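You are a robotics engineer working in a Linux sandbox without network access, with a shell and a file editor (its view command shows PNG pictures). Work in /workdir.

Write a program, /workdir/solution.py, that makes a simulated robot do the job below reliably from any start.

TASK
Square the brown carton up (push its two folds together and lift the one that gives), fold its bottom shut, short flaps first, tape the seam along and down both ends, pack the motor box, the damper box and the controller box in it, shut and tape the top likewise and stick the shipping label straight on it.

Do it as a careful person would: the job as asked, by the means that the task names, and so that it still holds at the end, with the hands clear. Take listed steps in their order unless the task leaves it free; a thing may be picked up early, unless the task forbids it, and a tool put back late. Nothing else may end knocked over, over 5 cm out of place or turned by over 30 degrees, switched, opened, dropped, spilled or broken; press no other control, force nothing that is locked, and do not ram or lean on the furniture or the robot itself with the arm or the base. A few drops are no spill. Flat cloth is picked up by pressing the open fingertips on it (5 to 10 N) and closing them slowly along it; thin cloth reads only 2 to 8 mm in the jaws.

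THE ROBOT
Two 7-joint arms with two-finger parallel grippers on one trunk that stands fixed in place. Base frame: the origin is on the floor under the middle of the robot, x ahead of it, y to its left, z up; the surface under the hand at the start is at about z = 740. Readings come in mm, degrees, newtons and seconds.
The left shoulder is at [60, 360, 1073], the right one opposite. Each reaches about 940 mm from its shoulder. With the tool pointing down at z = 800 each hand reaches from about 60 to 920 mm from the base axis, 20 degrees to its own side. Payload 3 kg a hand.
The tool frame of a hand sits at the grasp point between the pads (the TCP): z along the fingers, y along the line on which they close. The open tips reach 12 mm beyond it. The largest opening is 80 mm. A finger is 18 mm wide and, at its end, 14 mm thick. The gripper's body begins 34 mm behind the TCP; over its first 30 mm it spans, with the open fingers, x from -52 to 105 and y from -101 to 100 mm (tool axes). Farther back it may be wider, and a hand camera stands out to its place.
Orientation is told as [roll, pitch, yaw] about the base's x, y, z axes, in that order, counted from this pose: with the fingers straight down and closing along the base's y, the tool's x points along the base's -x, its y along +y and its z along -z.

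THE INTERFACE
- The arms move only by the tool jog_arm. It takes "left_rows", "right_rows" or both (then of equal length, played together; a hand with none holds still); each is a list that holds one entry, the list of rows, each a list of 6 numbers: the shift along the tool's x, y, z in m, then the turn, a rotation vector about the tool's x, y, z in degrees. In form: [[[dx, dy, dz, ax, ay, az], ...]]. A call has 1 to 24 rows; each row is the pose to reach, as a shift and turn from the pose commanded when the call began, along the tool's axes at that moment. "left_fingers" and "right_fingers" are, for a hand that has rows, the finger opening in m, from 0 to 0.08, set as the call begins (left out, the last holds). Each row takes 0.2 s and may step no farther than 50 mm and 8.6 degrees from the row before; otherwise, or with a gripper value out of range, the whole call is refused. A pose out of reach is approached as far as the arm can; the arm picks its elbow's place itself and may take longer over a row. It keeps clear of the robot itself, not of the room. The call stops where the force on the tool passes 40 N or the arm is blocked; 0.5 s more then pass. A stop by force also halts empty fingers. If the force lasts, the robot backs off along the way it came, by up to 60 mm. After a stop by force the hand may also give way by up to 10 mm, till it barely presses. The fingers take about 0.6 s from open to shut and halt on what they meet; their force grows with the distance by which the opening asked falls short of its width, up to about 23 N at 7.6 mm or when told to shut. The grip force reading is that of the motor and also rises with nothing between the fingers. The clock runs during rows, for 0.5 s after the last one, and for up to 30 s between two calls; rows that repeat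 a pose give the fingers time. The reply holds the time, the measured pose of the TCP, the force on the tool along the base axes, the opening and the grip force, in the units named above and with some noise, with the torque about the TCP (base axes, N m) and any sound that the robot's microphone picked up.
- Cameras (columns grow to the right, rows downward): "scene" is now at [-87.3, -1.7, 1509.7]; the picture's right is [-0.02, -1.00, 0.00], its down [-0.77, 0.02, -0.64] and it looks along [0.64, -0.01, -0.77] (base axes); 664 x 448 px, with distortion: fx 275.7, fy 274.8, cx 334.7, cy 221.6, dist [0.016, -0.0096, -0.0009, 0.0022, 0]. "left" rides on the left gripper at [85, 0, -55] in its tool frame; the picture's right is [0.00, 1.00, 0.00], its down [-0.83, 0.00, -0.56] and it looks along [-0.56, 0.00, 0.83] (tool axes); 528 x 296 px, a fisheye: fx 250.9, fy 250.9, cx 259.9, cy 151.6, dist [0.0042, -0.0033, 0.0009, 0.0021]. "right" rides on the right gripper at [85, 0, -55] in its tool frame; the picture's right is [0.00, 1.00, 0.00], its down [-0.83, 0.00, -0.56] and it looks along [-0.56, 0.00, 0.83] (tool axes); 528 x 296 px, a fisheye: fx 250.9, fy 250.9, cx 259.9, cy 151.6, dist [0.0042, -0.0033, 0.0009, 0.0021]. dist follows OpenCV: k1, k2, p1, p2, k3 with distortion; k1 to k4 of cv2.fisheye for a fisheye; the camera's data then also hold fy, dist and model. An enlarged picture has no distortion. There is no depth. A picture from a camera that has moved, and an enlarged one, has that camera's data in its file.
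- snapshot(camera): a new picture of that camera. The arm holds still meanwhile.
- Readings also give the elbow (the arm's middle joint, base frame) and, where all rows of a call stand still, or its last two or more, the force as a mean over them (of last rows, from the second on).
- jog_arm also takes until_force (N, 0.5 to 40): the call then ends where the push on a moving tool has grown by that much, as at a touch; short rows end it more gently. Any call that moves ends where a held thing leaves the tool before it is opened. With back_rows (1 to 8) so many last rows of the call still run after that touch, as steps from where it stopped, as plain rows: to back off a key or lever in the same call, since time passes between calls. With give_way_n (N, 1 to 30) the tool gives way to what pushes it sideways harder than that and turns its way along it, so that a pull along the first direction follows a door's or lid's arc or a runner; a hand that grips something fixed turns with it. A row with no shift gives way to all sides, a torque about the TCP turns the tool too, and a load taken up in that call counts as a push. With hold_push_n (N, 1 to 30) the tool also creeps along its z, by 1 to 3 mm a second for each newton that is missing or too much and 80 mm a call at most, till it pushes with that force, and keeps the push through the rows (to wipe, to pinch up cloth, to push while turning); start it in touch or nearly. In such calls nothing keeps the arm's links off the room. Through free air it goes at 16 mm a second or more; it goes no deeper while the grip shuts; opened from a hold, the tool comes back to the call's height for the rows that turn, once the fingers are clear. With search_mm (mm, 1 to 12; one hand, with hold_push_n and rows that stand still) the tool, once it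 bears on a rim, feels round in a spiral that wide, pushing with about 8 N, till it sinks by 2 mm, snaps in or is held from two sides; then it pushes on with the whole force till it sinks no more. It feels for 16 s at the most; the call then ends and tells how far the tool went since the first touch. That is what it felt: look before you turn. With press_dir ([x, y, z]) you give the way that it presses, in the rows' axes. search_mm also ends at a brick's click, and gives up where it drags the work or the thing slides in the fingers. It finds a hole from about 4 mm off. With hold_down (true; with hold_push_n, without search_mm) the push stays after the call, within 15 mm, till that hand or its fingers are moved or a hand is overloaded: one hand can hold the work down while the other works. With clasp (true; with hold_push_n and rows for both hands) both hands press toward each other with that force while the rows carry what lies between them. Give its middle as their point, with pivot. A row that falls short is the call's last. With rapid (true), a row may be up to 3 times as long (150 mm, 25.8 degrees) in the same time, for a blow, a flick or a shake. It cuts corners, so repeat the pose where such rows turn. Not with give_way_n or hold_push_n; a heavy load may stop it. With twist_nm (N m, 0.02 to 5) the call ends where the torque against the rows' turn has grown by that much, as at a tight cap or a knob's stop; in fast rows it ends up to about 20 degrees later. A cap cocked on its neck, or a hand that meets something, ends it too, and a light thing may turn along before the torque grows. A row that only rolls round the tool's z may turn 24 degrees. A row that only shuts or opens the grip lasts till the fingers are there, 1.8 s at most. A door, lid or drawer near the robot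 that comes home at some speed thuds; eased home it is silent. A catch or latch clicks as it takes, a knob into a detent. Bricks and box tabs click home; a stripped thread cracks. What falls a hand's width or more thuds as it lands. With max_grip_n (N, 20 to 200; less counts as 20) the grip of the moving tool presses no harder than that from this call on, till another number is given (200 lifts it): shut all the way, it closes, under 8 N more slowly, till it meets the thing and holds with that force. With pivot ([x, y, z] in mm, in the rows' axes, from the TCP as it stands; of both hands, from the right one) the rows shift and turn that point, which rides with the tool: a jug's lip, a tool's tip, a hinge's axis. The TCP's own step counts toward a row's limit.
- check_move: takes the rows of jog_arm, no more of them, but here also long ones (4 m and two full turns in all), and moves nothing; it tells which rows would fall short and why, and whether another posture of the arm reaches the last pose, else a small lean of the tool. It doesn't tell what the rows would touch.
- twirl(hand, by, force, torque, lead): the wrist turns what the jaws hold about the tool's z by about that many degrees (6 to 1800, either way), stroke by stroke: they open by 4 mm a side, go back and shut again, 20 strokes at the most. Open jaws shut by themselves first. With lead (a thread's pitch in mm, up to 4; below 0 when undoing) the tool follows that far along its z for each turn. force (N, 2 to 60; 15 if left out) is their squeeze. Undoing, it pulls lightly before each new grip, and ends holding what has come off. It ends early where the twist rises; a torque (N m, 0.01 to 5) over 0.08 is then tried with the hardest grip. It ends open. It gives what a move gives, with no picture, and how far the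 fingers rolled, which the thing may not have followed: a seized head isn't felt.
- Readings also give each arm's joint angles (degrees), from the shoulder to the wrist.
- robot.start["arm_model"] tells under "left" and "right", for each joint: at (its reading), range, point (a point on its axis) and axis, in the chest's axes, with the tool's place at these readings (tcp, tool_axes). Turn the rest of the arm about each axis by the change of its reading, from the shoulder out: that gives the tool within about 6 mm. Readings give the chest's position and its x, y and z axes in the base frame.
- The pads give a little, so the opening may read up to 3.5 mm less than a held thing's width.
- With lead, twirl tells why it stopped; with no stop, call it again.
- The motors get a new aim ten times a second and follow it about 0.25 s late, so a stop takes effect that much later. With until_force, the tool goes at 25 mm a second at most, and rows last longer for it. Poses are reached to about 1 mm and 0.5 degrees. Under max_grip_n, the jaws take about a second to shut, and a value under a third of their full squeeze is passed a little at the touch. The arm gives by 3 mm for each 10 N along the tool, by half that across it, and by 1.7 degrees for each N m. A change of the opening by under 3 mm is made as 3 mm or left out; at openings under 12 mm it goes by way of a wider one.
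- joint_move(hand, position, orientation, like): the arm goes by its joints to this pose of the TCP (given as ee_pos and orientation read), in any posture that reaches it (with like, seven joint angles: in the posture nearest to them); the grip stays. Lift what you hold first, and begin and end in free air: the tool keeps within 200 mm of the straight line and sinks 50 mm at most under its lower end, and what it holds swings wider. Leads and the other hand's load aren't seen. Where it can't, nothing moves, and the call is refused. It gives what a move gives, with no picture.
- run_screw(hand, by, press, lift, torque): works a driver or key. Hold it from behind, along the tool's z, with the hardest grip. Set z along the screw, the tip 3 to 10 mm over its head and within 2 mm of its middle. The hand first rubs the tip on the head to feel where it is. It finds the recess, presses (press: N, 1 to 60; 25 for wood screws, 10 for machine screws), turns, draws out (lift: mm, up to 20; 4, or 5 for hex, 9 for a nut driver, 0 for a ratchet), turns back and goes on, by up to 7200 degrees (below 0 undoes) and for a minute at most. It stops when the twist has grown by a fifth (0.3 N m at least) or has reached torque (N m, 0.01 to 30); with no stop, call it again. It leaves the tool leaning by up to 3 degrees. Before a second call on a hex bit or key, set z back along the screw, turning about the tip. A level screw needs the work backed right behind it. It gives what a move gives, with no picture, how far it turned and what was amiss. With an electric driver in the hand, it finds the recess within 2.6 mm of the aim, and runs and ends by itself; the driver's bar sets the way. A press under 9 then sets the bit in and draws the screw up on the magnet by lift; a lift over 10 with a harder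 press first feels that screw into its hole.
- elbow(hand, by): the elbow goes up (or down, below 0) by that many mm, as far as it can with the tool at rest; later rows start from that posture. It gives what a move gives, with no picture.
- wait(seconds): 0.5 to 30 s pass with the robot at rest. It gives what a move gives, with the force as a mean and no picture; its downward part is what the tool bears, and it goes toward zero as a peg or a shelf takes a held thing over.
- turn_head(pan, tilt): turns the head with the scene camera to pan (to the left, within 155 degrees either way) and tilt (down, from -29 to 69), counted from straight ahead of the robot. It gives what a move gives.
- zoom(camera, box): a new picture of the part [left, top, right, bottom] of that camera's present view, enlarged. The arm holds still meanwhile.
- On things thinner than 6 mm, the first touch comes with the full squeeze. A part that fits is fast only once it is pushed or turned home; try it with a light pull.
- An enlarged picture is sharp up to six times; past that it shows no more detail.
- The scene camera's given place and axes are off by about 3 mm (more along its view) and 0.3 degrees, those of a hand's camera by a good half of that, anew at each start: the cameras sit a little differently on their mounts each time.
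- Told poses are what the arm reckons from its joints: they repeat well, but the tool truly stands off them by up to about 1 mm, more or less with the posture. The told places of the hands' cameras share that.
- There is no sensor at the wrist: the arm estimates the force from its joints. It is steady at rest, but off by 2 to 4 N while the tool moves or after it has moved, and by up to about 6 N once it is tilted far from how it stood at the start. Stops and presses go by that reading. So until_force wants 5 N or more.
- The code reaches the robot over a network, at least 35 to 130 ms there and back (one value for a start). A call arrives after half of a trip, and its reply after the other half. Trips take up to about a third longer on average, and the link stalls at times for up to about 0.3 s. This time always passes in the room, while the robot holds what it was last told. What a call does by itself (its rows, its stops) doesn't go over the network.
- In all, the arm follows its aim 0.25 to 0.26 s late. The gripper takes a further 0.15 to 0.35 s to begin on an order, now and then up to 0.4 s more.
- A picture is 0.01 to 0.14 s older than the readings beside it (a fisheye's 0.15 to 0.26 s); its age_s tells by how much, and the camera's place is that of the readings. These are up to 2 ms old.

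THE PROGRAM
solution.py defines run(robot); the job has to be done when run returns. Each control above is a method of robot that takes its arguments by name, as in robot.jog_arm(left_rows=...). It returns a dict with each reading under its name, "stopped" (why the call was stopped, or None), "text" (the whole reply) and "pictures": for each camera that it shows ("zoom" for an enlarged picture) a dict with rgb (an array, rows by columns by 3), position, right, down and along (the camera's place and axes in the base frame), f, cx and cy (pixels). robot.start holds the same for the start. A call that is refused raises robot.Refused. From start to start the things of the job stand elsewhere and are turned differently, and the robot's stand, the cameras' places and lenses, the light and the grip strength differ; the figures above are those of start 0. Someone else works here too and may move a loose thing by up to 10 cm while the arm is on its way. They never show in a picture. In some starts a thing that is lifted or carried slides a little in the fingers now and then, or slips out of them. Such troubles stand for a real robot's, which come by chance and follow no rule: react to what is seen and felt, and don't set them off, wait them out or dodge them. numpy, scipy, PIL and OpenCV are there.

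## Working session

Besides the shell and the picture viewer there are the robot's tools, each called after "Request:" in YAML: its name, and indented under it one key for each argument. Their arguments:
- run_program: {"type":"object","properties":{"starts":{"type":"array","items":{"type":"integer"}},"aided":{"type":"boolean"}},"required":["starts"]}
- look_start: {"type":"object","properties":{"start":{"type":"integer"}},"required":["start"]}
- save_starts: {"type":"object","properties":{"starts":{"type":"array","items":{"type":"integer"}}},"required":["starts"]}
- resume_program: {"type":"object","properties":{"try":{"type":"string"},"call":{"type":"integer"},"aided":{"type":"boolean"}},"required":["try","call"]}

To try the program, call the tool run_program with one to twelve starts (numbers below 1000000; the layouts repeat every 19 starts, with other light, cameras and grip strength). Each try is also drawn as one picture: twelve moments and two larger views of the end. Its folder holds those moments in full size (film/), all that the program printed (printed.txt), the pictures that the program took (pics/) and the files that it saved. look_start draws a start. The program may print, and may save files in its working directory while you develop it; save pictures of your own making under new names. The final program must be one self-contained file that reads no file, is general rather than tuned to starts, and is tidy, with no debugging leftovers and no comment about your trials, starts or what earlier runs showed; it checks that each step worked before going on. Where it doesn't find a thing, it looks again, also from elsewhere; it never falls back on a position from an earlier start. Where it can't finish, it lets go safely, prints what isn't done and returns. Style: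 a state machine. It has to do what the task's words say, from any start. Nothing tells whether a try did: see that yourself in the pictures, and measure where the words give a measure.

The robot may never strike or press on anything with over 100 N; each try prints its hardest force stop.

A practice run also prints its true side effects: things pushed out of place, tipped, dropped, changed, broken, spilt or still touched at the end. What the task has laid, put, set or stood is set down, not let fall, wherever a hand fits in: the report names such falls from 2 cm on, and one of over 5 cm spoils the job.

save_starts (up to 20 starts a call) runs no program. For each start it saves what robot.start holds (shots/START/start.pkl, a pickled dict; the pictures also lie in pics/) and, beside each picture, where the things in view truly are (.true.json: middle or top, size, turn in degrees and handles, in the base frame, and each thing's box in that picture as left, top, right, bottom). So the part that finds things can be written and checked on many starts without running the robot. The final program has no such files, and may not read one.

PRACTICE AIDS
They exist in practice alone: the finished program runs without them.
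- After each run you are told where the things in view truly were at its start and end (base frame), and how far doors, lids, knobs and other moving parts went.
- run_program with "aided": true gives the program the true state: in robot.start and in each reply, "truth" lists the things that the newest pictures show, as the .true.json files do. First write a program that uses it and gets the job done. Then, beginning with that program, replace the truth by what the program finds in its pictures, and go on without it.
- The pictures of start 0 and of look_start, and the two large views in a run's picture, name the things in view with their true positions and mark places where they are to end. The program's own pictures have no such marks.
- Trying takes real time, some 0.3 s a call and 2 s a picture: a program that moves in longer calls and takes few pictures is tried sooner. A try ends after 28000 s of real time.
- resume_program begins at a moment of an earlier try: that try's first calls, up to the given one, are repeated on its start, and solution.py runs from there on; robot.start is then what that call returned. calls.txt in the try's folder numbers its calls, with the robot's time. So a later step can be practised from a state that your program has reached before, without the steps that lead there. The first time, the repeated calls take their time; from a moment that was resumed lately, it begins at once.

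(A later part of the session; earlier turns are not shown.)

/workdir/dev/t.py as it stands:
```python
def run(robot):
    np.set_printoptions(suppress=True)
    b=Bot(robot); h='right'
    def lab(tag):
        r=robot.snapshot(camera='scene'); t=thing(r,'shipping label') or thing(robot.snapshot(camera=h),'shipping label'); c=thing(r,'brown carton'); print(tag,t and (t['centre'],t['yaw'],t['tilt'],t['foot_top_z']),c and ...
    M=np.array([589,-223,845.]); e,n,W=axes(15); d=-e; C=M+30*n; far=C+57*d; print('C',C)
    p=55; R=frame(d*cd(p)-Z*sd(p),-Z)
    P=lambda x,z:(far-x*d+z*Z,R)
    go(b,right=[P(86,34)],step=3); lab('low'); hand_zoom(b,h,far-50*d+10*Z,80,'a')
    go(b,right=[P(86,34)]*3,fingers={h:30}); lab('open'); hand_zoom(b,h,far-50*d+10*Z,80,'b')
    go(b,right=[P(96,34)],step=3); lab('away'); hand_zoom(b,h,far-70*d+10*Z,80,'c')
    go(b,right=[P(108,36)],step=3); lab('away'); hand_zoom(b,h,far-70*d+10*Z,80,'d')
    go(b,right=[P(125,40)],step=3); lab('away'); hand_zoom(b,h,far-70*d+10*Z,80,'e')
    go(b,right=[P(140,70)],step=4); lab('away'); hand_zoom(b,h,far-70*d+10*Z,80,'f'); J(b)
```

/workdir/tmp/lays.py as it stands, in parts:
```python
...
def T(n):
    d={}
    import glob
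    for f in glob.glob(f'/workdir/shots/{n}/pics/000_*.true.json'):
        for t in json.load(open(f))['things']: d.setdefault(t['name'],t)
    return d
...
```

```bash
cd /workdir; sed -n 1,300p src/h_job.py
```

```text
# ---------------------------------------------------------------- the job

GUN, LABEL = "tape gun", "shipping label"
STEPS = ["square the carton", "fold the bottom shut", "tape the bottom", "turn the carton upright",
         *[f"pack the {name}" for name in BOX_SIZES], "fold the top shut", "tape the top", "stick the label on"]
TRIES = 6


class Job:
    """The state machine. Each state is a method that returns the next one."""

    def __init__(self, robot):
        self.robot = robot
        self.arms = Arms(robot)
        self.eyes = Eyes(robot, self.arms)
        self.bench = self.carton = None
        self.things = {}
        self.squaring_site = self.folding_site = self.taping_site = None
        self.put_back = None
        self.done = set()

    def run(self, state):
        visits = {}
        while state:
            key = state.__name__, len(self.done)
            visits[key] = visits.get(key, 0) + 1
            if visits[key] > TRIES:
                break
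            try:
                state = state()
            except (Trouble, self.robot.Refused) as trouble:
                print(f"{state.__name__}: {trouble}")
                self.let_go()
                state = self.recover(state)
        self.let_go()
        missing = [step for step in STEPS if step not in self.done]
        print("Not done: " + ", ".join(missing) if missing else "All done.")

    def recover(self, state):
        """Find everything anew, then take the state up again."""
        try:
            self.look_round()
        except (Trouble, self.robot.Refused) as trouble:
            print(f"look_round: {trouble}")
        return state

    # ------------------------------------------------------------ getting there and away

    def safe_height(self):
        top = self.carton.blocks()[0].height if self.carton else 0
        return TABLE + max(260, top + 90)

    def overhead(self, hand, pose):
        """A pose at a safe height over another, drawn in towards the shoulder as far as need be."""
        high = shifted(pose, Z * max(0, self.safe_height() - hand_points(pose)[:, 2].min()))
        inward = heading(bearing(SHOULDER[hand] - pose[0]))
        options = [shifted(high, inward * way) for way in range(0, 200, 25)]
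        return next((option for option in options if comfort(hand, option) > 10), high)

    def approach(self, hand, pose, then=None):
        self.arms.travel(hand, self.overhead(hand, pose), then or pose)

    def approach_both(self, pose_of, first, then):
        for hand in HANDS:
            self.approach(hand, pose_of(self.carton, hand, *first), pose_of(self.carton, hand, *then))

    def rise(self, *hands):
        """Lift hands out of the work."""
        ways = {}
        for hand in hands:
            pose, top = self.arms.aim[hand], self.overhead(hand, self.arms.aim[hand])
            ways[hand] = [shifted(pose, Z * (top[0] - pose[0])[2] * 0.6), top]
        self.arms.glide(**ways)

    def let_go(self):
        """Put back what is held, open the hands and take them to rest."""
        def withdraw(hand):
            fingers = self.arms.aim[hand][1][:, 2]
            self.arms.grip(hand, min(80, self.arms.width(hand) + 20))
            if fingers[2] > -0.7:
                self.arms.shift(hand, -50 * fingers, step=15)
            self.rise(hand)

        steps = [self.put_back] if self.put_back else []
        self.put_back = None
        steps += [lambda hand=hand: withdraw(hand) for hand in HANDS
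                  if self.arms.aim[hand][0][2] < self.safe_height() - 1]
        steps += [lambda hand=hand: self.arms.rest(hand) for hand in HANDS]
        for step in steps:
            try:
                step()
            except (Trouble, self.robot.Refused) as trouble:
                print(f"letting go: {trouble}")

    def obstacles(self, *without):
        return [self.bench] + [thing for name, thing in self.things.items() if name not in without]

    def drag(self, hand, start, end, opening):
        """Press the fingertips on a thing and slide it."""
        self.approach(hand, start)
        self.arms.move(hand, shifted(start, 80 * Z), shifted(start, 12 * Z), grip=opening)
        self.arms.move(hand, shifted(start, -3 * Z), step=4)
        self.arms.move(hand, shifted(end, -3 * Z), step=8, swing=2.5)
        self.arms.move(hand, shifted(end, 15 * Z), step=6)
        self.rise(hand)

    # ------------------------------------------------------------ looking

    def view(self, hand, point, distance, azimuths):
        """Bring a hand's camera over a point, from the first of the sides that suits the arm."""
        azimuth, _ = choose(azimuths, lambda side: Plan([(hand, viewing_pose(point, distance, side))]), [],
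                            lambda side: 0.25 * abs(side - azimuths[0]))
        self.arms.travel(hand, viewing_pose(point, distance, azimuth))

    def look_round(self):
        """Find the things on the table with the scene camera."""
        self.arms.rest(*HANDS)
        picture = self.eyes.overview()
        self.bench = self.bench or see_bench(picture)
        wanted = [GUN, LABEL] + [name for name in BOX_SIZES if f"pack the {name}" not in self.done]
        for name in wanted:
            self.things[name] = spot(name, picture, self.bench)
        self.carton = spot_carton(picture, self.bench, self.carton)

    def look_at_carton(self, *expected):
        """Measure the carton with both hand cameras; it should be much like one of those expected."""
        expected = expected or (self.carton,)
        outline = expected[0].blocks()[0]
        middle = outline.at(up=outline.height / 2)
        for hand in HANDS:
            self.view(hand, middle, 440, [SIDE[hand] * side for side in (100, 115, 130, 145, 160, 85, 70)])
        self.carton = see_carton([self.eyes.close_up(hand, middle, 240) for hand in HANDS], expected)
        return self.carton

    def look_down_at(self, hand, name, pose):
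        """Measure a thing from a little way back along the pose that is to take it."""
        hover = shifted(pose, -150 * pose[1][:, 2])
        self.approach(hand, hover, pose)
        self.arms.move(hand, hover, grip=80)
        expected = self.things[name]
        picture = self.eyes.close_up(hand, expected.at(up=40), 190 if name == GUN else 110)
        self.things[name] = seen = see(name, picture, expected)
        if seen.offset(expected) > 20 or abs(seen.yaw - expected.yaw) > 15:
            raise Trouble(f"the {name} has moved")
        return seen

    # ------------------------------------------------------------ boxes

    def take_box(self, hand, name, box, hold):
        self.things[name] = box
        box = self.look_down_at(hand, name, box_grip(box, *hold))
        grip = box_grip(box, *hold)
        self.arms.move(hand, shifted(grip, 40 * Z), grip=jaw_opening(box))
        self.arms.move(hand, grip, step=8)
        if abs(self.arms.grip(hand, 0) - box.width) > 7:
            raise Trouble(f"the {name} is not in the hand")
        return grip

    def release_box(self, hand, box):
        self.arms.grip(hand, box.width + 13)
        self.arms.shift(hand, 20 * Z, step=8)

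    def is_parked(self, name, box, busy):
        """Whether a box there is out of the way, and handy for packing."""
        fixed = self.obstacles(*BOX_SIZES) + [replace(rolled_site(self.taping_site, UPRIGHT), left=-40, right=-40)]
        others = [other for key, other in self.things.items() if key in BOX_SIZES and key != name]
        return (box.x > self.bench.front + 25 + box.length / 2
                and all(box.offset(other) > 50 + (box.length + other.length) / 3 for other in others)
                and clearance(busy, [box]) > 20 and clearance(box.solids()[0], fixed) > 10
                and packing_grip(name, box, fixed)[1] > 12)

    def park(self, names, busy):
        """Move one of some boxes to a free place."""
        best = []
        for name in names:
            box, things = self.things[name], self.obstacles(name) + [self.carton]
            option, rating = choose([(hand, *grip) for hand in HANDS for grip in box_grips(box)],
                                    lambda grip: taking_plan(*grip, 90), things)
            best.append((rating, name, option))
        rating, name, (hand, _, box) = max(best, key=lambda entry: entry[0])
        if rating < 8:
            return self.nudge(name)
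        things = self.obstacles(name) + [self.carton]
        spots = [replace(box, x=x, y=y, yaw=yaw) for x in np.arange(self.bench.front + 55, 800, 15)
                 for y in np.arange(self.bench.left - 60, -300, -15) for yaw in range(-135, 181, 45)]
        spots.sort(key=lambda spot: spot.x + 0.4 * spot.y + 0.05 * abs(wrap(spot.yaw - box.yaw)))
        spot = next((spot for spot in spots if clearance(busy, [spot]) > 30 and self.is_parked(name, spot, busy)
                     and taking_plan(hand, box_grip(spot), spot, 90).rating(things, 12) > 12), None)
        if spot is None:
            raise Trouble(f"there is no free place for the {name}")
        self.arms.rest(*set(HANDS) - {hand})
        grip, goal = self.take_box(hand, name, box, ()), box_grip(spot)
        self.put_back = lambda: self.arms.move(hand, shifted(grip, 70 * Z), grip, step=15)
        lifted = shifted(grip, 70 * Z)
        self.arms.move(hand, lifted, *swinging(hand, lifted, shifted(goal, 70 * Z)), shifted(goal, 12 * Z), step=25)
        self.arms.move(hand, goal, step=4)
        self.put_back = None
        self.release_box(hand, spot)
        self.things[name] = spot
        self.rise(hand)

    def nudge(self, name):
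        """Slide a box that the jaws cannot get at away from what hems it in."""
        box, things = self.things[name], self.obstacles(name) + [self.carton]

        def plan(option):
            hand, camera, goal = option
            poses = [pressing_pose(place, 0, box.height, camera) for place in (box, goal)]
            return Plan([(hand, pose) for pose in poses], opening=0, margin=12)

        goals = [replace(box, x=box.x + 60 * cos(way), y=box.y + 60 * sin(way)) for way in range(0, 360, 30)]
        goals = [goal for goal in goals if goal.x > self.bench.front + 70
                 and clearance(box.toward(goal, 0.5).solids()[0], things) > 3
                 and clearance(goal.solids()[0], things) > 8]
        if not goals:
            raise Trouble(f"the {name} is hemmed in")
        goal = max(goals, key=lambda goal: max(
            clearance(hand_points(pose, jaw_opening(box)), things) for pose, _ in box_grips(goal)))
        (hand, camera, _), _ = choose(list(product(HANDS, range(0, 360, 30), [goal])), plan, things)
        self.arms.rest(*set(HANDS) - {hand})
        self.drag(hand, *[pose for _, pose in plan((hand, camera, goal)).moves], 0)
        self.things[name] = goal

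    # ------------------------------------------------------------ states

    def survey(self):
        self.look_round()
        self.squaring_site, self.folding_site, self.taping_site = choose_sites(
            self.carton, self.bench, self.obstacles(*BOX_SIZES))
        return self.clear_table

    def busy_points(self):
        """The room that the carton and the hands will still need."""
        points = [working_plan(self.taping_site).points()]
        if self.carton.stance == LYING:
            standing = replace(self.squaring_site, stance=BOTTOM_UP)
            points += [squaring_plan(self.squaring_site).points()]
            points += [self.carton.toward(self.squaring_site, share).points() for share in (0, 0.33, 0.67)]
            points += [standing.toward(self.folding_site, share).points() for share in (0, 0.5)]
        points = np.vstack(points)
        return points[points[:, 2] < TABLE + 90]

    def clear_table(self):
        """Move the boxes out of the way."""
        busy = self.busy_points()
        for _ in range(8):
            names = [name for name in BOX_SIZES if not self.is_parked(name, self.things[name], busy)]
            if not names:
                return self.slide_carton
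            self.park(names, busy)
        raise Trouble("the boxes are still in the way")

    def slide_carton(self):
        """Bring the flat carton to where both hands can get at its folds."""
        carton = self.look_at_carton()
        if carton.shear > 60:
            return self.stand_carton
        things = self.obstacles()
        if squaring_plan(carton).rating(things) > min(20, squaring_plan(self.squaring_site).rating(things) - 6):
            return self.square
        self.arms.rest("left")
        self.drag("right", *[pressing_pose(place, 52, 12.3, 0) for place in (carton, self.squaring_site)], 80)
        self.carton = self.squaring_site
        return self.slide_carton

    def square(self):
        """Push the two folds together, lift the one that gives and swing it past square."""
        arms, carton = self.arms, self.carton

        def raising(*keys):
            return [raising_pose(carton, *key) for key in keys]

        self.approach("left", backing_pose(carton, 0, 10))
        self.approach("right", raising_pose(carton, 2, -14))
        arms.glide(left=[backing_pose(carton, 0, 10, up) for up in (100, 20)],
                   right=raising((2, -14, 100), (2, -14, 20)), grip=80)
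        arms.glide(left=[backing_pose(carton, 0, back) for back in (10, 0, 0)],
                   right=raising((2, -14), (2, 0), (2, 20)), step=5)
        arms.move("right", *raising((6, 20), (10, 18), (15, 14), (20, 11), (30, 8)), step=6)
        arms.glide(left=[backing_pose(carton, lean, back) for lean, back in ((11, 2), (22, 3), (22, 3), (22, 3))],
                   right=raising((45, 4), (60, 2), (70, 2), (79, 2)), step=7)
        arms.move("left", backing_pose(carton, 22, 15, 20), backing_pose(carton, 22, 60, 110),
                  backing_pose(carton, 10, 190, 260))
        arms.move("right", *raising(*[(shear, 1) for shear in (90, 100, 110, 120, 130, 135)]), step=6)
        arms.move("right", *raising((120, 0, 2), (105, 0, 3), (90, -3, 5), (80, -8, 25)), step=8)
        self.carton = replace(carton, shear=85)
        self.rise("right")
        if abs(self.look_at_carton().shear - 90) > 20:
            return self.slide_carton
        self.done.add("square the carton")
        return self.stand_carton

    def stand_carton(self):
        """Lift the squared carton by a flap and stand it bottom up."""
        arms, carton = self.arms, self.carton
        if carton.stance != LYING:
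            return self.turn_for_short_flaps
        arms.rest("right")
```

```bash
cd /workdir; sed -n 300,570p src/h_job.py; cat dev/build.py dev/patch.py
```

```text
        arms.rest("right")
        self.approach("left", lifting_pose(carton, 60), lifting_pose(carton))
        arms.move("left", lifting_pose(carton, 60), grip=36)
        arms.move("left", lifting_pose(carton), step=12)
        self.pinch()
        middle = carton.at(SHORT / 2 * cos(carton.shear), 0, CARD + SHORT / 2 * sin(carton.shear))
        held = arms.aim["left"][1].T @ (middle - arms.aim["left"][0])

        def holding(place, height, pitch=90):
            return placed(place.at(up=height), turn(place.e, -pitch) @ frame(place.n, -place.e), held)

        lying, site = Thing(*middle[:2], carton.yaw), self.folding_site
        standing = LONG_HINGE + FLAP
        arms.move("left", holding(lying, 110, 0), *[holding(lying, 170, pitch) for pitch in (15, 40, 65)],
                  holding(lying, 150), holding(site, 140), step=18, swing=5)
        arms.move("left", holding(site, standing), step=4)
        self.carton = replace(site, shear=carton.shear)
        self.unpinch()
        self.look_at_carton(self.carton, carton)
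        return self.stand_carton

    def pinch(self):
        if not 0.8 < self.arms.grip("left", 0) < 8:
            raise Trouble("the flap is not in the hand")

    def unpinch(self):
        self.arms.grip("left", 30)
        self.arms.shift("left", -45 * self.arms.aim["left"][1][:, 2], step=15)
        self.rise("left")

    def turn_carton(self, site):
        """Slide the open carton to a site by its left flap; say whether it was there already."""
        carton = self.carton
        if carton.offset(site) < 18 and abs(carton.yaw - site.yaw) < 5:
            return True
        goal = replace(carton, x=site.x, y=site.y, yaw=site.yaw)
        self.arms.rest("right")
        self.approach("left", pinching_pose(carton, 50))
        self.arms.move("left", pinching_pose(carton, 50), grip=44)
        self.arms.move("left", pinching_pose(carton), step=12)
        self.pinch()
        self.arms.move("left", *[pinching_pose(carton.toward(goal, share)) for share in np.linspace(0, 1, 6)[1:]],
                       step=8, swing=3)
        self.carton = goal
        self.unpinch()
        self.look_at_carton()
        return False

    def turn_for_short_flaps(self):
        return self.fold_short_flaps if self.turn_carton(self.folding_site) else self.turn_for_short_flaps

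    def fold_short_flaps(self):
        """Fold both short flaps well past flat, so that they stay down."""
        arms, carton = self.arms, self.carton
        self.approach_both(short_flap_pose, (0, 110, 15, 25), (60, 60))
        arms.move_both(short_flap_pose, carton, (0, 110, 15, 25), (0, 60, 15, 15), grip=80, step=25)
        arms.move_both(short_flap_pose, carton, (0, 60), (20, 60), (40, 60), (60, 60), (80, 60), (90, 57, 20),
                       (100, 52, 25), (105, 40, 20), (115, 32), (135, 30, 10), (150, 30, 8), (165, 30, 5), step=5.5)
        arms.move_both(short_flap_pose, carton, (135, 30, 10), (120, 30), (90, 30), (45, 45), (0, 80, 15, 20), step=10)
        self.rise(*HANDS)
        carton = self.look_at_carton(replace(carton, near=86, far=86))
        return self.turn_for_long_flaps if min(carton.near, carton.far) > 60 else self.turn_for_short_flaps

    def turn_for_long_flaps(self):
        return self.fold_long_flaps if self.turn_carton(self.taping_site) else self.turn_for_long_flaps

    def swing_long_flaps(self, goal, rest):
        """Push both long flaps in to an angle, from which they spring back to another."""
        arms, carton = self.arms, self.carton
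        start = min(carton.left, carton.right, 0) - 22
        self.approach_both(long_flap_pose, (start, 105), (goal,))
        arms.move_both(long_flap_pose, carton, (start, 105), (start,), grip=60, step=20)
        arms.move_both(long_flap_pose, carton, *[(angle,) for angle in np.linspace(start, goal, 9)[1:]], step=5.5)
        back = rest - 15
        arms.move_both(long_flap_pose, carton, *[(angle,) for angle in np.linspace(goal, back, 4)[1:]],
                       (back - 10, 100), step=10)
        self.rise(*HANDS)
        return self.look_at_carton(replace(carton, left=rest, right=rest))

    def fold_long_flaps(self):
        carton = self.swing_long_flaps(86, 42)
        if min(carton.left, carton.right) < 32:
            return self.fold_long_flaps
        self.done.add("fold the top shut" if carton.stance == UPRIGHT else "fold the bottom shut")
        return self.tape

    def tape(self):
        """Hold the long flaps down and run the gun up the far end, along the seam and down the near end."""
        arms, carton = self.arms, self.carton

        def roll(*keys, **how):
            arms.move("right", *[taping_pose(carton, *key) for key in keys], **how)

        grip = gun_grip(self.look_down_at("right", GUN, gun_grip(self.things[GUN])))
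        self.approach("left", seam_holding_pose(carton, 70), seam_holding_pose(carton, 0))
        arms.move("left", seam_holding_pose(carton, 75), grip=78)
        arms.move("left", seam_holding_pose(carton, -4), step=6)
        arms.move("right", shifted(grip, 45 * Z), grip=50)
        arms.move("right", grip, step=10)
        if not 17 < arms.grip("right", 0) < 27:
            raise Trouble("the tape gun is not in the hand")
        self.put_back = lambda: self.lay_gun(grip)
        arms.move("right", shifted(grip, 60 * Z), shifted(grip, 200 * Z), taping_pose(carton, 150, 60),
                  step=25, swing=5)
        roll((137, -48), step=20)
        roll((120, -48), (120, -2), step=4.5)
        roll((118, 6), (114, 10), (105, 9), step=3)
        roll((55, 9), step=5)
        arms.move("left", seam_holding_pose(carton, 30), side_holding_pose(carton, 60, 56),
                  side_holding_pose(carton, 20), grip=60)
        arms.move("left", side_holding_pose(carton, -5), step=4)
        roll((0, 8, 24), (-70, 7, 50), (-112, 7, 50), step=6, swing=3)
        roll((-121, 7, 50), (-126, 2, 50), (-127, -6, 50), (-123, -10, 50), (-119, -14, 50), step=3)
        roll((-119, -48, 50), step=5)
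        roll((-150, -48, 50), (-170, -20, 40), (-170, 60, 25), step=8)
        arms.move("left", side_holding_pose(carton, 30), side_holding_pose(carton, 120, 60), step=20)
        self.put_back = None
        self.lay_gun(grip)
        self.carton = replace(carton, left=90, right=90, near=90, far=90)
        self.rise(*HANDS)
        carton = self.look_at_carton()
        if min(carton.left, carton.right) < 80:
            raise Trouble("the tape does not hold")
        self.done.add("tape the top" if carton.stance == UPRIGHT else "tape the bottom")
        return self.stick_label if carton.stance == UPRIGHT else self.roll_over

    def lay_gun(self, grip):
        self.arms.shift("right", 60 * Z, step=20)
        self.arms.move("right", shifted(grip, 220 * Z), shifted(grip, 20 * Z), step=30, swing=5)
        self.arms.move("right", shifted(grip, Z / 2), step=5)
        self.arms.grip("right", 55)
        self.arms.shift("right", 50 * Z, step=20)

    def roll_over(self):
        """Clasp the carton and roll it a quarter turn away, twice, so that it stands on its bottom."""
        arms, carton = self.arms, self.carton
        if carton.stance == UPRIGHT:
            self.done.add("turn the carton upright")
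            return self.spread_flaps
        site = rolled_site(self.taping_site, ON_END if carton.stance == BOTTOM_UP else UPRIGHT)
        goal = carton.toward(site, 1)

        def rolling(start, hand, roll, lift, gap):
            return clasping_pose(start.toward(goal, min(1, roll / 45)), hand, roll, lift, gap)

        self.approach_both(rolling, (0, 0, 50), (0, 0, 0))
        arms.move_both(rolling, carton, (0, 100, 50), (0, 0, 15), grip=50 if carton.stance == BOTTOM_UP else 70)
        arms.move_both(rolling, carton, (0, 0, -4), step=4)
        arms.move_both(rolling, carton, *[(roll, 10, -4) for roll in range(0, 91, 10)], step=10, swing=4)
        arms.move_both(rolling, carton, (90, -0.5, -4), (90, -0.5, 12), step=3.5)
        arms.move_both(rolling, carton, (90, 20, 50))
        flaps = 90 if site.stance == ON_END else 0
        self.carton = replace(site, left=flaps, right=flaps, near=flaps, far=flaps)
        self.rise(*HANDS)
        self.look_at_carton(self.carton, carton)
        return self.roll_over

    def spread_flaps(self):
        """Bend the long flaps outward, to make room for the hand."""
        arms, carton = self.arms, self.carton
        if max(carton.left, carton.right) < -28:
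            return self.pack
        self.approach_both(spreading_pose, (0, 110, 14), (40, 58))
        arms.move_both(spreading_pose, carton, (0, 110, 14), (0, 60, 14), grip=60, step=20)
        arms.move_both(spreading_pose, carton, (20, 60), (40, 58), (60, 55), (80, 55), step=6)
        arms.move_both(spreading_pose, carton, (50, 58), (20, 62), (10, 100, 5), step=15)
        self.rise(*HANDS)
        self.look_at_carton(replace(carton, left=-39, right=-39))
        return self.spread_flaps

    def pack(self):
        """Put the next box into the carton."""
        name = next((name for name in BOX_SIZES if f"pack the {name}" not in self.done), None)
        if name is None:
            return self.raise_flaps
        arms, carton, berth = self.arms, self.carton, BERTHS[name]
        box, rating = packing_grip(name, self.things[name], self.obstacles(name) + [carton])
        if rating < 3:
            self.park([name], carton.points())
            return self.pack
        arms.rest("left")
        grip = self.take_box("right", name, box, berth.hold)
        self.put_back = lambda: arms.move("right", lifted, grip, step=15)
        goal = box_grip(packed_box(carton, name), *berth.hold)
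        height = carton.at(up=carton.rim + FLAP + 16 + box.height)[2]
        lifted = shifted(grip, Z * (height - grip[0][2]))
        over = np.array([*carton.at()[:2], height]), goal[1]
        aside = shifted(goal, berth.sidestep * carton.n)
        way_in = [shifted(over, -60 * Z), shifted(aside, 70 * Z)]
        arms.move("right", lifted, *swinging("right", lifted, over), step=30)
        self.put_back = None
        arms.move("right", *way_in, step=15)
        arms.move("right", shifted(aside, 35 * Z), shifted(goal, 20 * Z), goal, step=6)
        self.release_box("right", box)
        arms.move("right", *way_in[::-1], over, step=14)
        del self.things[name]
        self.rise("right")
        self.look_at_carton()
        self.done.add(f"pack the {name}")
        return self.pack

    def raise_flaps(self):
        """Stand the spread flaps up again."""
        if min(self.carton.left, self.carton.right) > -22:
            return self.turn_for_short_flaps
        self.swing_long_flaps(13, -8)
        return self.raise_flaps

    def stick_label(self):
        """Peel the label off its feeder and lay it beside the seam, far end first."""
        arms, carton = self.arms, self.carton

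        def plan(option):
            hand, pitch, roll, target = option
            return Plan([(hand, peeling_pose(self.things[LABEL], pitch, roll, out, up))
                         for out, up in ((48, 4), (90, 4), (70, 130))]
                        + [(hand, laying_pose(target, roll, out, up)) for out, up in ((61, 150), (125, 40))],
                        opening=30, margin=15)

        targets = [Label(*carton.at(0, 30)[:2], carton.yaw + way, carton.rim + 1.7) for way in (180, 0)]
        (hand, pitch, roll, target), _ = choose(list(product(HANDS, (45, 52), (1, -1), targets)), plan,
                                                self.obstacles(LABEL) + [carton.part(0, 0, 227, 158, 95)],
                                                lambda option: 0.5 * option[1] - 22)
        arms.rest(*set(HANDS) - {hand})
        label = self.look_down_at(hand, LABEL, peeling_pose(self.things[LABEL], pitch, roll, 48, 4))

        def peeling(*keys):
            return [peeling_pose(label, pitch, roll, *key) for key in keys]

        def laying(*keys):
            return [laying_pose(target, roll, *key) for key in keys]

        arms.move(hand, *peeling((90, 20)), grip=30)
        arms.move(hand, *peeling((75, 4), (48, 4), (19 + 31 * cos(pitch), 31 * sin(pitch))), step=6)
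        arms.grip(hand, 0)
        arms.move(hand, *peeling((38, 45), (45, 80), (70, 130)), step=8)
        self.rise(hand)
        arms.travel(hand, laying((61, 190))[0], laying((88, 42))[0])
        arms.move(hand, *laying((61, 108)), step=15)
        arms.move(hand, *laying((61, 88), (77, 57), (88, 42)), step=4)
        arms.grip(hand, 30)
        arms.move(hand, *laying((112, 38), (130, 45)), step=4)
        self.things[LABEL] = target
        self.rise(hand)
        return self.rub_label

    def rub_label(self):
        """Rub the label down along its sides and its middle."""
        arms, label = self.arms, self.things[LABEL]

        def rubbing(side, along, up):
            return touching(label.at(along, 0, label.up + up), pitched(side * label.e, 28), Z)

        (hand, side), _ = choose(list(product(HANDS, (1, -1))),
                                 lambda way: Plan([(way[0], rubbing(way[1], along, 0)) for along in (-50, 50)]), [])
        arms.rest(*set(HANDS) - {hand})
        self.approach(hand, rubbing(side, -48, 0))
        for opening in (0, 40):
            arms.move(hand, rubbing(side, -48, 15), grip=opening, step=25)
            arms.move(hand, *[rubbing(side, *key) for key in ((-48, -3), (48, -3), (48, 15))], step=5)
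        self.rise(hand)
        self.done.add("stick the label on")
        return None


def run(robot):
    job = Job(robot)
    job.run(job.survey)
"""python dev/build.py [final | aided | blind] [try call]  -> solution.py"""
import sys,glob,re
mode=sys.argv[1]
src=''.join(open(f).read() for f in sorted(glob.glob('/workdir/src/*.py')))
if mode!='final':
    res='None'
    if len(sys.argv)>3:
        run=glob.glob(f'/workdir/runs/{sys.argv[2]}*')[0]
        for l in open(run+'/states.txt'):
            k,rest=l.split(' ',1)
            if k==sys.argv[3]: res=repr((int(k),rest.strip()))
        assert res!='None'
    src+=f'\nMODE={mode!r}\nRESUME={res}\n'+open('/workdir/dev/patch.py').read()
    if len(sys.argv)>4: src+=open(sys.argv[4]).read()
open('/workdir/solution.py','w').write(src)
# ---- development aid (not part of the final program)
import json, pickle, traceback, time, sys
from PIL import Image
np.set_printoptions(suppress=True, precision=1, legacy='1.25')
class Spy:
    def __init__(s, robot):
        s.robot=robot; s.Refused=robot.Refused; s.n=RESUME[0] if RESUME else 0; s.truth={}; s.log=open('moves.txt','w'); s.peak=0
        s.start=dict(robot.start)
        if RESUME:
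            if 'left_ee_pos' not in s.start: s.start=dict(s.wait(seconds=0.5))
            s.start['pictures']={c:s.snapshot(camera=c)['pictures'][c] for c in('scene','left','right')}
        s.take(s.start)
    def take(s,r):
        for t in r.get('truth',[]): s.truth[t['name']]=dict(t,n=s.n)
    def __getattr__(s,name):
        def call(**k):
            s.n+=1
            fr=[f for f in traceback.extract_stack() if f.name in Job.__dict__]; where=' '.join(f'{f.name}:{f.lineno}' for f in fr[1:][-2:])
            try: r=getattr(s.robot,name)(**k)
            except s.Refused as e:
                s.log.write(f'{s.n} {name} {where} REFUSED {e}\n'); s.log.flush(); raise
            s.take(r)
            for p in r.get('pictures',{}).values(): p['truth']=r.get('truth'); p['n']=s.n
            if 'left_ee_pos' in r:
                hs=[h for h in HANDS if h+'_rows' in k or k.get('hand')==h]
                ex=[l for l in r['text'].split('\n') if l and not l.startswith(('clock','left_','right_','chest','head','left joints','right joints','stops so far'))]
                s.log.write(f"{s.n} {r['clock']} {name[:3]} {where} "+' '.join(f"| {h[0]} {np.round(r[h+'_ee_pos']).astype(int).tolist()} F{np.round(r[h+'_wrist_force']).astype(int).tolist()} w{r[h+'_grip_width']:.0f} q{np.round(r[h+'_joint angles']).astype(int).tolist()}".replace(', ',',') for h in hs)+(' !! '+' / '.join(ex) if ex else '')+'\n'); s.log.flush()
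                if any('reach' in l for l in ex): print('   reach',s.n,where,ex[0][:170])
            return r
        return call
def true_carton(T,guess):
    c=T['brown carton']; w=T['brown carton back wall']; now=lambda k,d: T[k]['now'] if k in T and T[k]['n']>=c['n']-2 else d
    f=np.array(c['centre']); b=np.array(w['centre']); shear=180-w['now']
    if c['tilt']<45: return Carton(f[0],f[1],c['yaw'],LYING,shear)
    m=(f+b)/2; st=UPRIGHT if m[2]<820 else ON_END if m[2]<861 else BOTTOM_UP
    ref=guess.yaw if guess and guess.stance!=LYING else -20
    if st==ON_END: yaw=ref+wrap(c['yaw']-90-ref,180); m=m-37*heading(yaw)
    else: yaw=ref+wrap(c['yaw']-ref,180)
    if st==ON_END: return Carton(m[0],m[1],yaw,st,90,90,90,90,90)
    end='top' if st==UPRIGHT else 'bottom'; g=guess if guess and guess.stance==st else Carton(0,0,0,st)
    near,far=('right','left') if st==UPRIGHT else('left','right')
    return Carton(m[0],m[1],yaw,st,shear if st==BOTTOM_UP else 180-shear,now(f'brown carton back {end} flap',g.left),now(f'brown carton front {end} flap',g.right),now(f'brown carton {near} {end} flap',g.near),now(f'brown carton {far} {end} flap',g.far))
def true_thing(T,name,guess=None):
    if name==GUN: t=T['red tape gun']; return Gun(*t['centre'][:2],t['yaw'])
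    if name==LABEL: t=T['shipping label']; return Label(*t['centre'][:2],t['yaw']+270,t['centre'][2]-TABLE)
    t=T[name]; yaw=t['yaw']+(90 if name=='damper box' else 0)
    if guess: yaw=guess.yaw+wrap(yaw-guess.yaw,90 if name=='motor box' else 180)
    return Block(*t['centre'][:2],yaw,*BOX_SIZES[name])
def true_bench(T):
    o=np.array(T['landing cloth']['centre'][:2])-[495,389]; o=np.round(o/50)*50; t=T['carton leaflet']
    return Bench(335+o[0],330+o[1],Block(*t['centre'][:2],t['yaw']+90,193,420,265))
def brief(t):
    return type(t).__name__[0]+'('+' '.join(f'{v:.1f}' if isinstance(v,float) else str(v) for v in t.__dict__.values())+')' if isinstance(t,Thing) else str(t)
def keep(kind,pics,args,true):
    name=f"case_{pics[-1]['n']:03d}_{kind}.pkl"
    pickle.dump(dict(kind=kind,pics=[{k:(cv2.imencode('.png',v)[1] if k=='rgb' else v) for k,v in p.items()} for p in pics],args=repr(args),true=repr(true)),open(name,'wb'))
def instrument(spy):
    G=globals()
    def wrapit(fn,pics_of,true_of):
        real=G.get(fn)
        def f(*a):
            pics=pics_of(a); rest=tuple(x for x in a if not isinstance(x,dict) and not(isinstance(x,list) and x and isinstance(x[0],dict)))
            try: true=true_of(a) if spy.truth else None
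            except KeyError as e: true=None; print('   no truth',e)
            keep(fn+('_'+a[0][:3] if isinstance(a[0],str) else ''),pics,rest,true)
            if MODE=='aided':
                if true is None: raise Trouble('no truth')
                spy.log.write(f'    {fn} {brief(true)}\n'); return true
            try: r=real(*a)
            except Trouble as e: spy.log.write(f'    {fn} FAILED {e} true {brief(true)}\n'); raise
            spy.log.write(f'    {fn} {brief(r)}\n'+(f'      true {brief(true)}\n' if true else '')); return r
        G[fn]=f
    T=spy.truth
    wrapit('see_bench',lambda a:[a[0]],lambda a:true_bench(T))
    wrapit('spot',lambda a:[a[1]],lambda a:true_thing(T,a[0]))
    wrapit('see',lambda a:[a[1]],lambda a:true_thing(T,a[0],a[2]))
    wrapit('spot_carton',lambda a:[a[0]],lambda a:true_carton(T,a[2]))
    wrapit('see_carton',lambda a:a[0],lambda a:true_carton(T,a[1][0]))
FIELDS=('bench','carton','things','squaring_site','folding_site','taping_site','done')
def run(robot):
    spy=Spy(robot); instrument(spy); job=Job(spy); out=open('states.txt','w'); t0=time.time()
    names=[n for n,f in Job.__dict__.items() if callable(f) and n in STATE_NAMES]
    for n in names:
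        def w(f=getattr(job,n),n=n):
            out.write(f"{spy.n} {dict({k:getattr(job,k) for k in FIELDS},state=n,aim={h:(a[0].tolist(),a[1].tolist()) for h,a in job.arms.aim.items()})!r}\n"); out.flush()
            spy.log.write(f'== {n} {spy.n}\n')
            if n in STOP_AT: print('stopping at',n,spy.n); raise SystemExit
            return f()
        w.__name__=n; setattr(job,n,w)
    state=job.survey
    if RESUME:
        d=eval(RESUME[1]); state=getattr(job,d.pop('state')); job.arms.aim={h:(np.array(a[0]),np.array(a[1])) for h,a in d.pop('aim').items()}; job.__dict__.update(d)
    if MAX_TROUBLE is not None:
        rec=job.recover; count=[0]
        def recover(state):
            count[0]+=1
            if count[0]>MAX_TROUBLE: print('too much trouble',spy.n); raise SystemExit
            return rec(state)
        job.recover=recover
    try: job.run(state)
    except SystemExit: pass
    print('calls',spy.n,'real',round(time.time()-t0))
STATE_NAMES='survey clear_table slide_carton square stand_carton turn_for_short_flaps fold_short_flaps turn_for_long_flaps fold_long_flaps tape roll_over spread_flaps pack raise_flaps stick_label rub_label'.split()
STOP_AT=(); MAX_TROUBLE=1
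```

```bash
cd /workdir; cat dev/dry.py dev/ik.py tmp/lays.py; python -c "
import sys; sys.path.insert(0,'tmp')
from lays import T
import json
for k,v in T(5).items(): print(k, v)
"
```

```text
import sys,pickle,importlib.util,numpy as np
sys.path.insert(0,'/workdir/dev')
from lib0 import rpy2R,R2rpy,Rot,R0
import ik
def box(x,y,z,n=3): return [(a,b,c) for a in np.linspace(*x,2) for b in np.linspace(*y,n) for c in np.linspace(*z,2)]
HAND=np.array(box((-20,20),(-101,101),(-34,-70),9)+box((-30,30),(-90,90),(-70,-100),7)+box((-52,-30),(-13,13),(-45,-85),2)+[(x,y,z) for y in(-14,14) for x,z in((75,-58),(95,-45),(110,-65),(88,-80))]+[(48*np.cos(a),48*np.sin(a),z) for a in np.arange(0,6.28,.785) for z in(-110,-160,-210,-260)])
class Fake:
    class Refused(Exception): pass
    def __init__(s,start,left=None,right=None):
        s.start=pickle.load(open(f'/workdir/shots/{start}/start.pkl','rb')); s.n=0; s.q={}
        s.P={h:(np.array(s.start[h+'_ee_pos']),rpy2R(s.start[h+'_orientation'])) for h in('left','right')}; s.w={'left':80,'right':80}
    def rd(s):
        r={'clock':0,'stopped':None,'text':'clock','truth':[],'pictures':s.start['pictures']}
        for h,(p,R) in s.P.items():
            r.update({h+'_ee_pos':list(p),h+'_orientation':list(R2rpy(R)),h+'_wrist_force':[0,0,0],h+'_moment':[0,0,0],h+'_grip_width':s.w[h],h+'_joint angles':[0]*7,h+'_elbow':[0]*3})
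        return r
    def jog_arm(s,**k):
        s.n+=1
        import traceback; ln=[f.lineno for f in traceback.extract_stack() if f.filename.endswith('t.py')]
        QS={}
        for h in('left','right'):
            if h+'_rows' not in k: QS[h]=[ik.best(h,*s.P[h])[1]]*24
            else:
                p,R=s.P[h]; ms=[];zs=[]
                for r in k[h+'_rows'][0]:
                    q=p+R@np.array(r[:3])*1000; Q=R@Rot.from_rotvec(np.radians(r[3:])).as_matrix()
                    ms.append(ik.best(h,q,Q)); zs.append((HAND@Q.T+q)[:,2].min())
                QS[h]=[m[1] for m in ms]
                s.P[h]=(q,Q); i=int(np.argmin([m[0] for m in ms]))
                qq=[s.q.get(h)]+QS[h]; s.q[h]=QS[h][-1]
                jj=[(int(np.abs(np.array(a)-c)[3:].max()),k,a,c) for k,(a,c) in enumerate(zip(qq,qq[1:])) if a and c]
                if jj and max(jj)[0]>35: print(f'DRY line {ln} {h} JUMP',max(jj))
                q6=[(a[5],k) for k,a in enumerate(QS[h]) if a]
                if q6 and min(q6)[0]<22: print(f'DRY line {ln} {h} q6',min(q6))
                if ms[i][0]<18 or min(zs)<765: print(f'DRY line {ln} {h} margin {ms[i][0]:.0f} row {i+1}/{len(ms)} {ms[i][1]} sw {ms[i][2]} zmin {min(zs):.0f}')
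        G=[(ik.gap(a,c),i) for i,(a,c) in enumerate(zip(QS['left'],QS['right'])) if a and c]
        if G and min(G)[0][0]<105: print(f'DRY line {ln} gap',min(G))
        return s.rd()
    def joint_move(s,hand,position,orientation,like=None):
        s.P[hand]=(np.array(position),rpy2R(orientation)); s.q[hand]=None; return s.rd()
    def snapshot(s,**k): return s.rd()
    def wait(s,**k): return s.rd()
    def zoom(s,**k): return {'pictures':{'zoom':s.start['pictures']['scene']}}
if __name__=='__main__':
    g={}; exec(compile(open('/workdir/dev/lib0.py').read(),'lib0','exec'),g)
    for k in('st','FF','J','sz','hand_zoom'): g[k]=lambda *a,**k:{'truth':[]}
    g['Bot'].show=g['Bot'].snap=lambda *a,**k:None
    exec(compile(open('/workdir/dev/t.py').read(),'t.py','exec'),g); g['run'](Fake(int(sys.argv[1])))
import numpy as np
LIM=np.array([[-164,164],[-99,99],[-164,164],[6,174],[-164,164],[-33,179],[-209,119.]])
def Rz(a):
    c,s,o=np.cos(a),np.sin(a),np.zeros_like(a); return np.moveaxis(np.array([[c,-s,o],[s,c,o],[o,o,o+1]]),[0,1],[-2,-1])
def Ry(a):
    c,s,o=np.cos(a),np.sin(a),np.zeros_like(a); return np.moveaxis(np.array([[c,o,s],[o,o+1,o],[-s,o,c]]),[0,1],[-2,-1])
MIR=np.diag([1,-1,1.]); SH=np.array([60,-360,1073.])
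def wrap(a): return (a+np.pi)%(2*np.pi)-np.pi
def sols(h,p,R,dq=1.5):
    if h=='left': p=MIR@p; R=MIR@R@MIR
    q7=np.radians(np.arange(-209,119,dq)); R6=R@Rz(-q7); W=p-R6@np.array([-88,0,207.]); D=SH-W; d=np.linalg.norm(D,axis=1)
    a,b=np.hypot(82.5,316),np.hypot(82.5,384)
    with np.errstate(invalid='ignore'):
        q4=np.arccos((d*d-a*a-b*b)/(2*a*b))+np.arctan2(82.5,316)+np.arctan2(82.5,384)
        s4=Ry(-q4)@np.array([-82.5,0,-316])-np.array([-82.5,0,384]); s6=np.einsum('nji,nj->ni',R6,D)
        out=[]
        for sg in (1,-1):
            q6=wrap(np.arctan2(-s6[:,0],s6[:,2])+sg*np.arccos(s4[:,2]/np.hypot(s6[:,0],s6[:,2])))
            t=np.einsum('nij,nj->ni',Ry(q6),s6); q5=wrap(np.arctan2(s4[:,1],s4[:,0])-np.arctan2(t[:,1],t[:,0]))
            R3=R6@Ry(-q6)@Rz(-q5)@Ry(-q4); E=SH+R3@np.array([82.5,0,316])
            for s2 in (1,-1):
                q2=s2*np.arccos(R3[:,2,2]); q1=np.arctan2(s2*R3[:,1,2],s2*R3[:,0,2]); q3=np.arctan2(s2*R3[:,2,1],-s2*R3[:,2,0])
                out.append(np.column_stack([np.degrees(np.column_stack([q1,q2,q3,q4,q5,q6,q7])),E,W]))
    o=np.vstack(out); o=o[~np.isnan(o).any(1)]
    m=np.minimum(o[:,:7]-LIM[:,0],LIM[:,1]-o[:,:7]); m[:,3]=np.minimum(m[:,3],(o[:,3]-27)*.7)
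    ax=o[:,10:13]-SH; ax/=np.linalg.norm(ax,axis=1)[:,None]; e=o[:,7:10]-SH; e-=ax*(e*ax).sum(1)[:,None]
    up=np.array([0,0,1.])-ax*ax[:,2:3]; side=np.cross(ax,up); sw=np.degrees(np.arctan2((e*side).sum(1),(e*up).sum(1)))
    return o,m.min(1),sw   # sw>0: elbow outward
def best(h,p,R,swr=(-35,70),j5=140):
    o,m,sw=sols(h,np.array(p,float),R)
    if not len(o): return -99,None,None
    k=(sw>swr[0])&(sw<swr[1])&(np.abs(o[:,4])<j5)&(np.abs(o[:,0])<110)
    if not k.any(): return -98,None,None
    sc=np.where(k,np.minimum(m,40)-0.1*np.abs(sw),-999); i=sc.argmax()
    return m[i],np.round(o[i,:7]).astype(int).tolist(),round(sw[i])
def rep(h,W,tag='',v=False):
    r=[best(h,*w) for w in W]
    print(tag,h[0],' '.join(f'{x[0]:.0f}/{x[2]}' for x in r))
    if v:
        for x in r: print('      ',x[1])
def _R(ax,a):
    a=np.radians(np.array([a],float)); return (Rz(a) if ax=='z' else Ry(a))[0]
def fk(h,q):
    """q in right-arm convention (as best() gives). link points"""
    R3=_R('z',q[0])@_R('y',q[1])@_R('z',q[2]); E=SH+R3@np.array([82.5,0,316]); U=SH+R3@np.array([0,0,250.])
    R4=R3@_R('y',q[3]); F=E+R4@np.array([-82.5,0,100]); W=E+R4@np.array([-82.5,0,384])
    R6=R4@_R('z',q[4])@_R('y',q[5]); A=W+R6@np.array([-88,0,-30]); B=W+R6@np.array([-88,0,100]); T=W+R6@np.array([-88,0,207]); R=R6@_R('z',q[6])
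    H1=T+R@np.array([0,75,-65]); H2=T+R@np.array([0,-75,-65]); C=T+R@np.array([90,0,-62])
    P=dict(S=SH,U=U,E=E,F=F,W=W,A=A,B=B,T=T,H1=H1,H2=H2,C=C)
    return {k:(MIR@v if h=='left' else v) for k,v in P.items()}
CAPS=[('S','U',65),('U','E',65),('E','F',65),('F','W',60),('W','A',50),('A','B',48),('H1','H2',33),('B','T',15),('B','C',18)]
def segd(a,b,c,d):
    t=np.linspace(0,1,12)[:,None]; return np.linalg.norm((a+(b-a)*t)[:,None]-(c+(d-c)*t)[None],axis=2).min()
def gap(ql,qr):
    L,R=fk('left',ql),fk('right',qr)
    return min((round(segd(L[a],L[b],R[c],R[d])-r-s),a+b,c+d) for a,b,r in CAPS for c,d,s in CAPS)
def mirq(q): return [-q[0],q[1],-q[2],q[3],-q[4],q[5],-q[6]]
import json,numpy as np,cv2,pickle
def T(n):
    d={}
    import glob
    for f in glob.glob(f'/workdir/shots/{n}/pics/000_*.true.json'):
        for t in json.load(open(f))['things']: d.setdefault(t['name'],t)
    return d
if __name__=='__main__':
  for n in range(19):
    d=T(n); c=d.get('landing cloth'); o=np.array(c['centre'][:2])-[495,389] if c else None
    s=f"{n:2d} off {np.round(o).astype(int) if o is not None else None} "
    for k in ('brown carton','motor box','damper box','controller box','label feeder','tape gun'):
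        t=d.get(k); s+=f"| {k[:3]} "+(f"{t['centre'][0]:.0f},{t['centre'][1]:.0f},{t['yaw']:.0f} " if t else '? ')
    print(s)
  print(list(T(0).keys()))
brown carton {'name': 'brown carton', 'centre': [605.0, -264.0, 742.0], 'size': [220.0, 101.0, 4.0], 'yaw': -85.0, 'tilt': 0, 'foot_top_z': [740.0, 743.0]}
motor box {'name': 'motor box', 'centre': [489.0, -48.0, 765.0], 'size': [56.0, 56.0, 50.0], 'yaw': 121.0, 'tilt': 0, 'foot_top_z': [740.0, 790.0], 'box': [290, 221, 314, 247]}
brown carton inside {'name': 'brown carton inside', 'top': [561.0, -268.0, 818.0], 'size': [208.0, 138.0], 'yaw': -85.0}
damper box {'name': 'damper box', 'centre': [478.0, 47.0, 757.0], 'size': [45.0, 70.0, 35.0], 'yaw': 40.0, 'tilt': 0, 'foot_top_z': [740.0, 775.0], 'box': [263, 230, 288, 255]}
controller box {'name': 'controller box', 'centre': [583.0, 98.0, 755.0], 'size': [90.0, 52.0, 30.0], 'yaw': 84.0, 'tilt': 0, 'foot_top_z': [740.0, 770.0], 'box': [245, 214, 272, 232]}
shipping label {'name': 'shipping label', 'centre': [697.0, -33.0, 815.0], 'size': [76.0, 114.0, 0.0], 'yaw': -106.0, 'tilt': 0, 'foot_top_z': [814.0, 816.0], 'box': [276, 175, 299, 195]}
brown carton back bottom flap {'name': 'brown carton back bottom flap', 'centre': [529.0, -421.0, 751.0], 'handles': [[503.0, -459.0, 751.0]], 'moves': 'turns', 'axis': [0.08, -1.0, 0.0], 'pivot': [567.0, -418.0, 751.0], 'now': 0.0, 'shut_open': [90.0, 0.0], 'box': [367, 196, 426, 223]}
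brown carton back wall {'name': 'brown carton back wall', 'centre': [618.0, -414.0, 751.0], 'moves': 'turns', 'axis': [-1.0, -0.08, 0.0], 'pivot': [627.0, -523.0, 749.0], 'now': 178.0, 'shut_open': [90.0, 0.0], 'box': [356, 180, 417, 209]}
brown carton front bottom flap {'name': 'brown carton front bottom flap', 'centre': [517.0, -272.0, 742.0], 'handles': [[484.0, -238.0, 742.0]], 'moves': 'turns', 'axis': [-0.08, 1.0, 0.0], 'pivot': [555.0, -268.0, 742.0], 'now': 0.0, 'shut_open': [90.0, 0.0], 'box': [331, 210, 390, 235]}
landing cloth {'name': 'landing cloth', 'centre': [545.0, 239.0, 760.0], 'corners': [[431.0, 302.0, 753.0], [481.0, 164.0, 758.0], [593.0, 174.0, 760.0], [629.0, 329.0, 753.0]], 'top_z': 797.0, 'own_corners': [[571.0, 339.0, 741.0], [606.0, 260.0, 756.0], [576.0, 188.0, 782.0], [428.0, 276.0, 741.0]], 'lies_open': 0.23, 'box': [191, 218, 244, 272]}
brown carton left bottom flap {'name': 'brown carton left bottom flap', 'centre': [518.0, -236.0, 748.0], 'handles': [[490.0, -263.0, 749.0]], 'moves': 'turns', 'axis': [0.08, -1.0, 0.03], 'pivot': [556.0, -233.0, 748.0], 'now': 0.0, 'shut_open': [90.0, 0.0], 'box': [330, 208, 373, 233]}
brown carton back top flap {'name': 'brown carton back top flap', 'centre': [706.0, -406.0, 751.0], 'handles': [[736.0, -404.0, 751.0]], 'moves': 'turns', 'axis': [-0.08, 1.0, 0.0], 'pivot': [668.0, -409.0, 751.0], 'now': 0.0, 'shut_open': [90.0, 0.0], 'box': [351, 169, 404, 191]}
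brown carton left wall {'name': 'brown carton left wall', 'centre': [603.0, -229.0, 748.0], 'moves': 'turns', 'axis': [-1.0, -0.08, 0.0], 'pivot': [609.0, -304.0, 749.0], 'now': 2.0, 'shut_open': [90.0, 0.0], 'box': [321, 192, 366, 218]}
brown carton front top flap {'name': 'brown carton front top flap', 'centre': [694.0, -257.0, 742.0], 'handles': [[724.0, -254.0, 742.0]], 'moves': 'turns', 'axis': [0.08, -1.0, 0.0], 'pivot': [656.0, -260.0, 742.0], 'now': 0.0, 'shut_open': [90.0, 0.0]}
label feeder {'name': 'label feeder', 'centre': [723.0, -40.0, 777.0], 'size': [120.0, 118.0, 75.0], 'yaw': -106.0, 'tilt': 0, 'foot_top_z': [740.0, 815.0], 'box': [273, 170, 307, 202]}
brown carton left top flap {'name': 'brown carton left top flap', 'centre': [687.0, -222.0, 748.0], 'handles': [[717.0, -220.0, 748.0]], 'moves': 'turns', 'axis': [-0.08, 1.0, -0.03], 'pivot': [649.0, -225.0, 748.0], 'now': 0.0, 'shut_open': [90.0, 0.0], 'box': [317, 181, 356, 201]}
```

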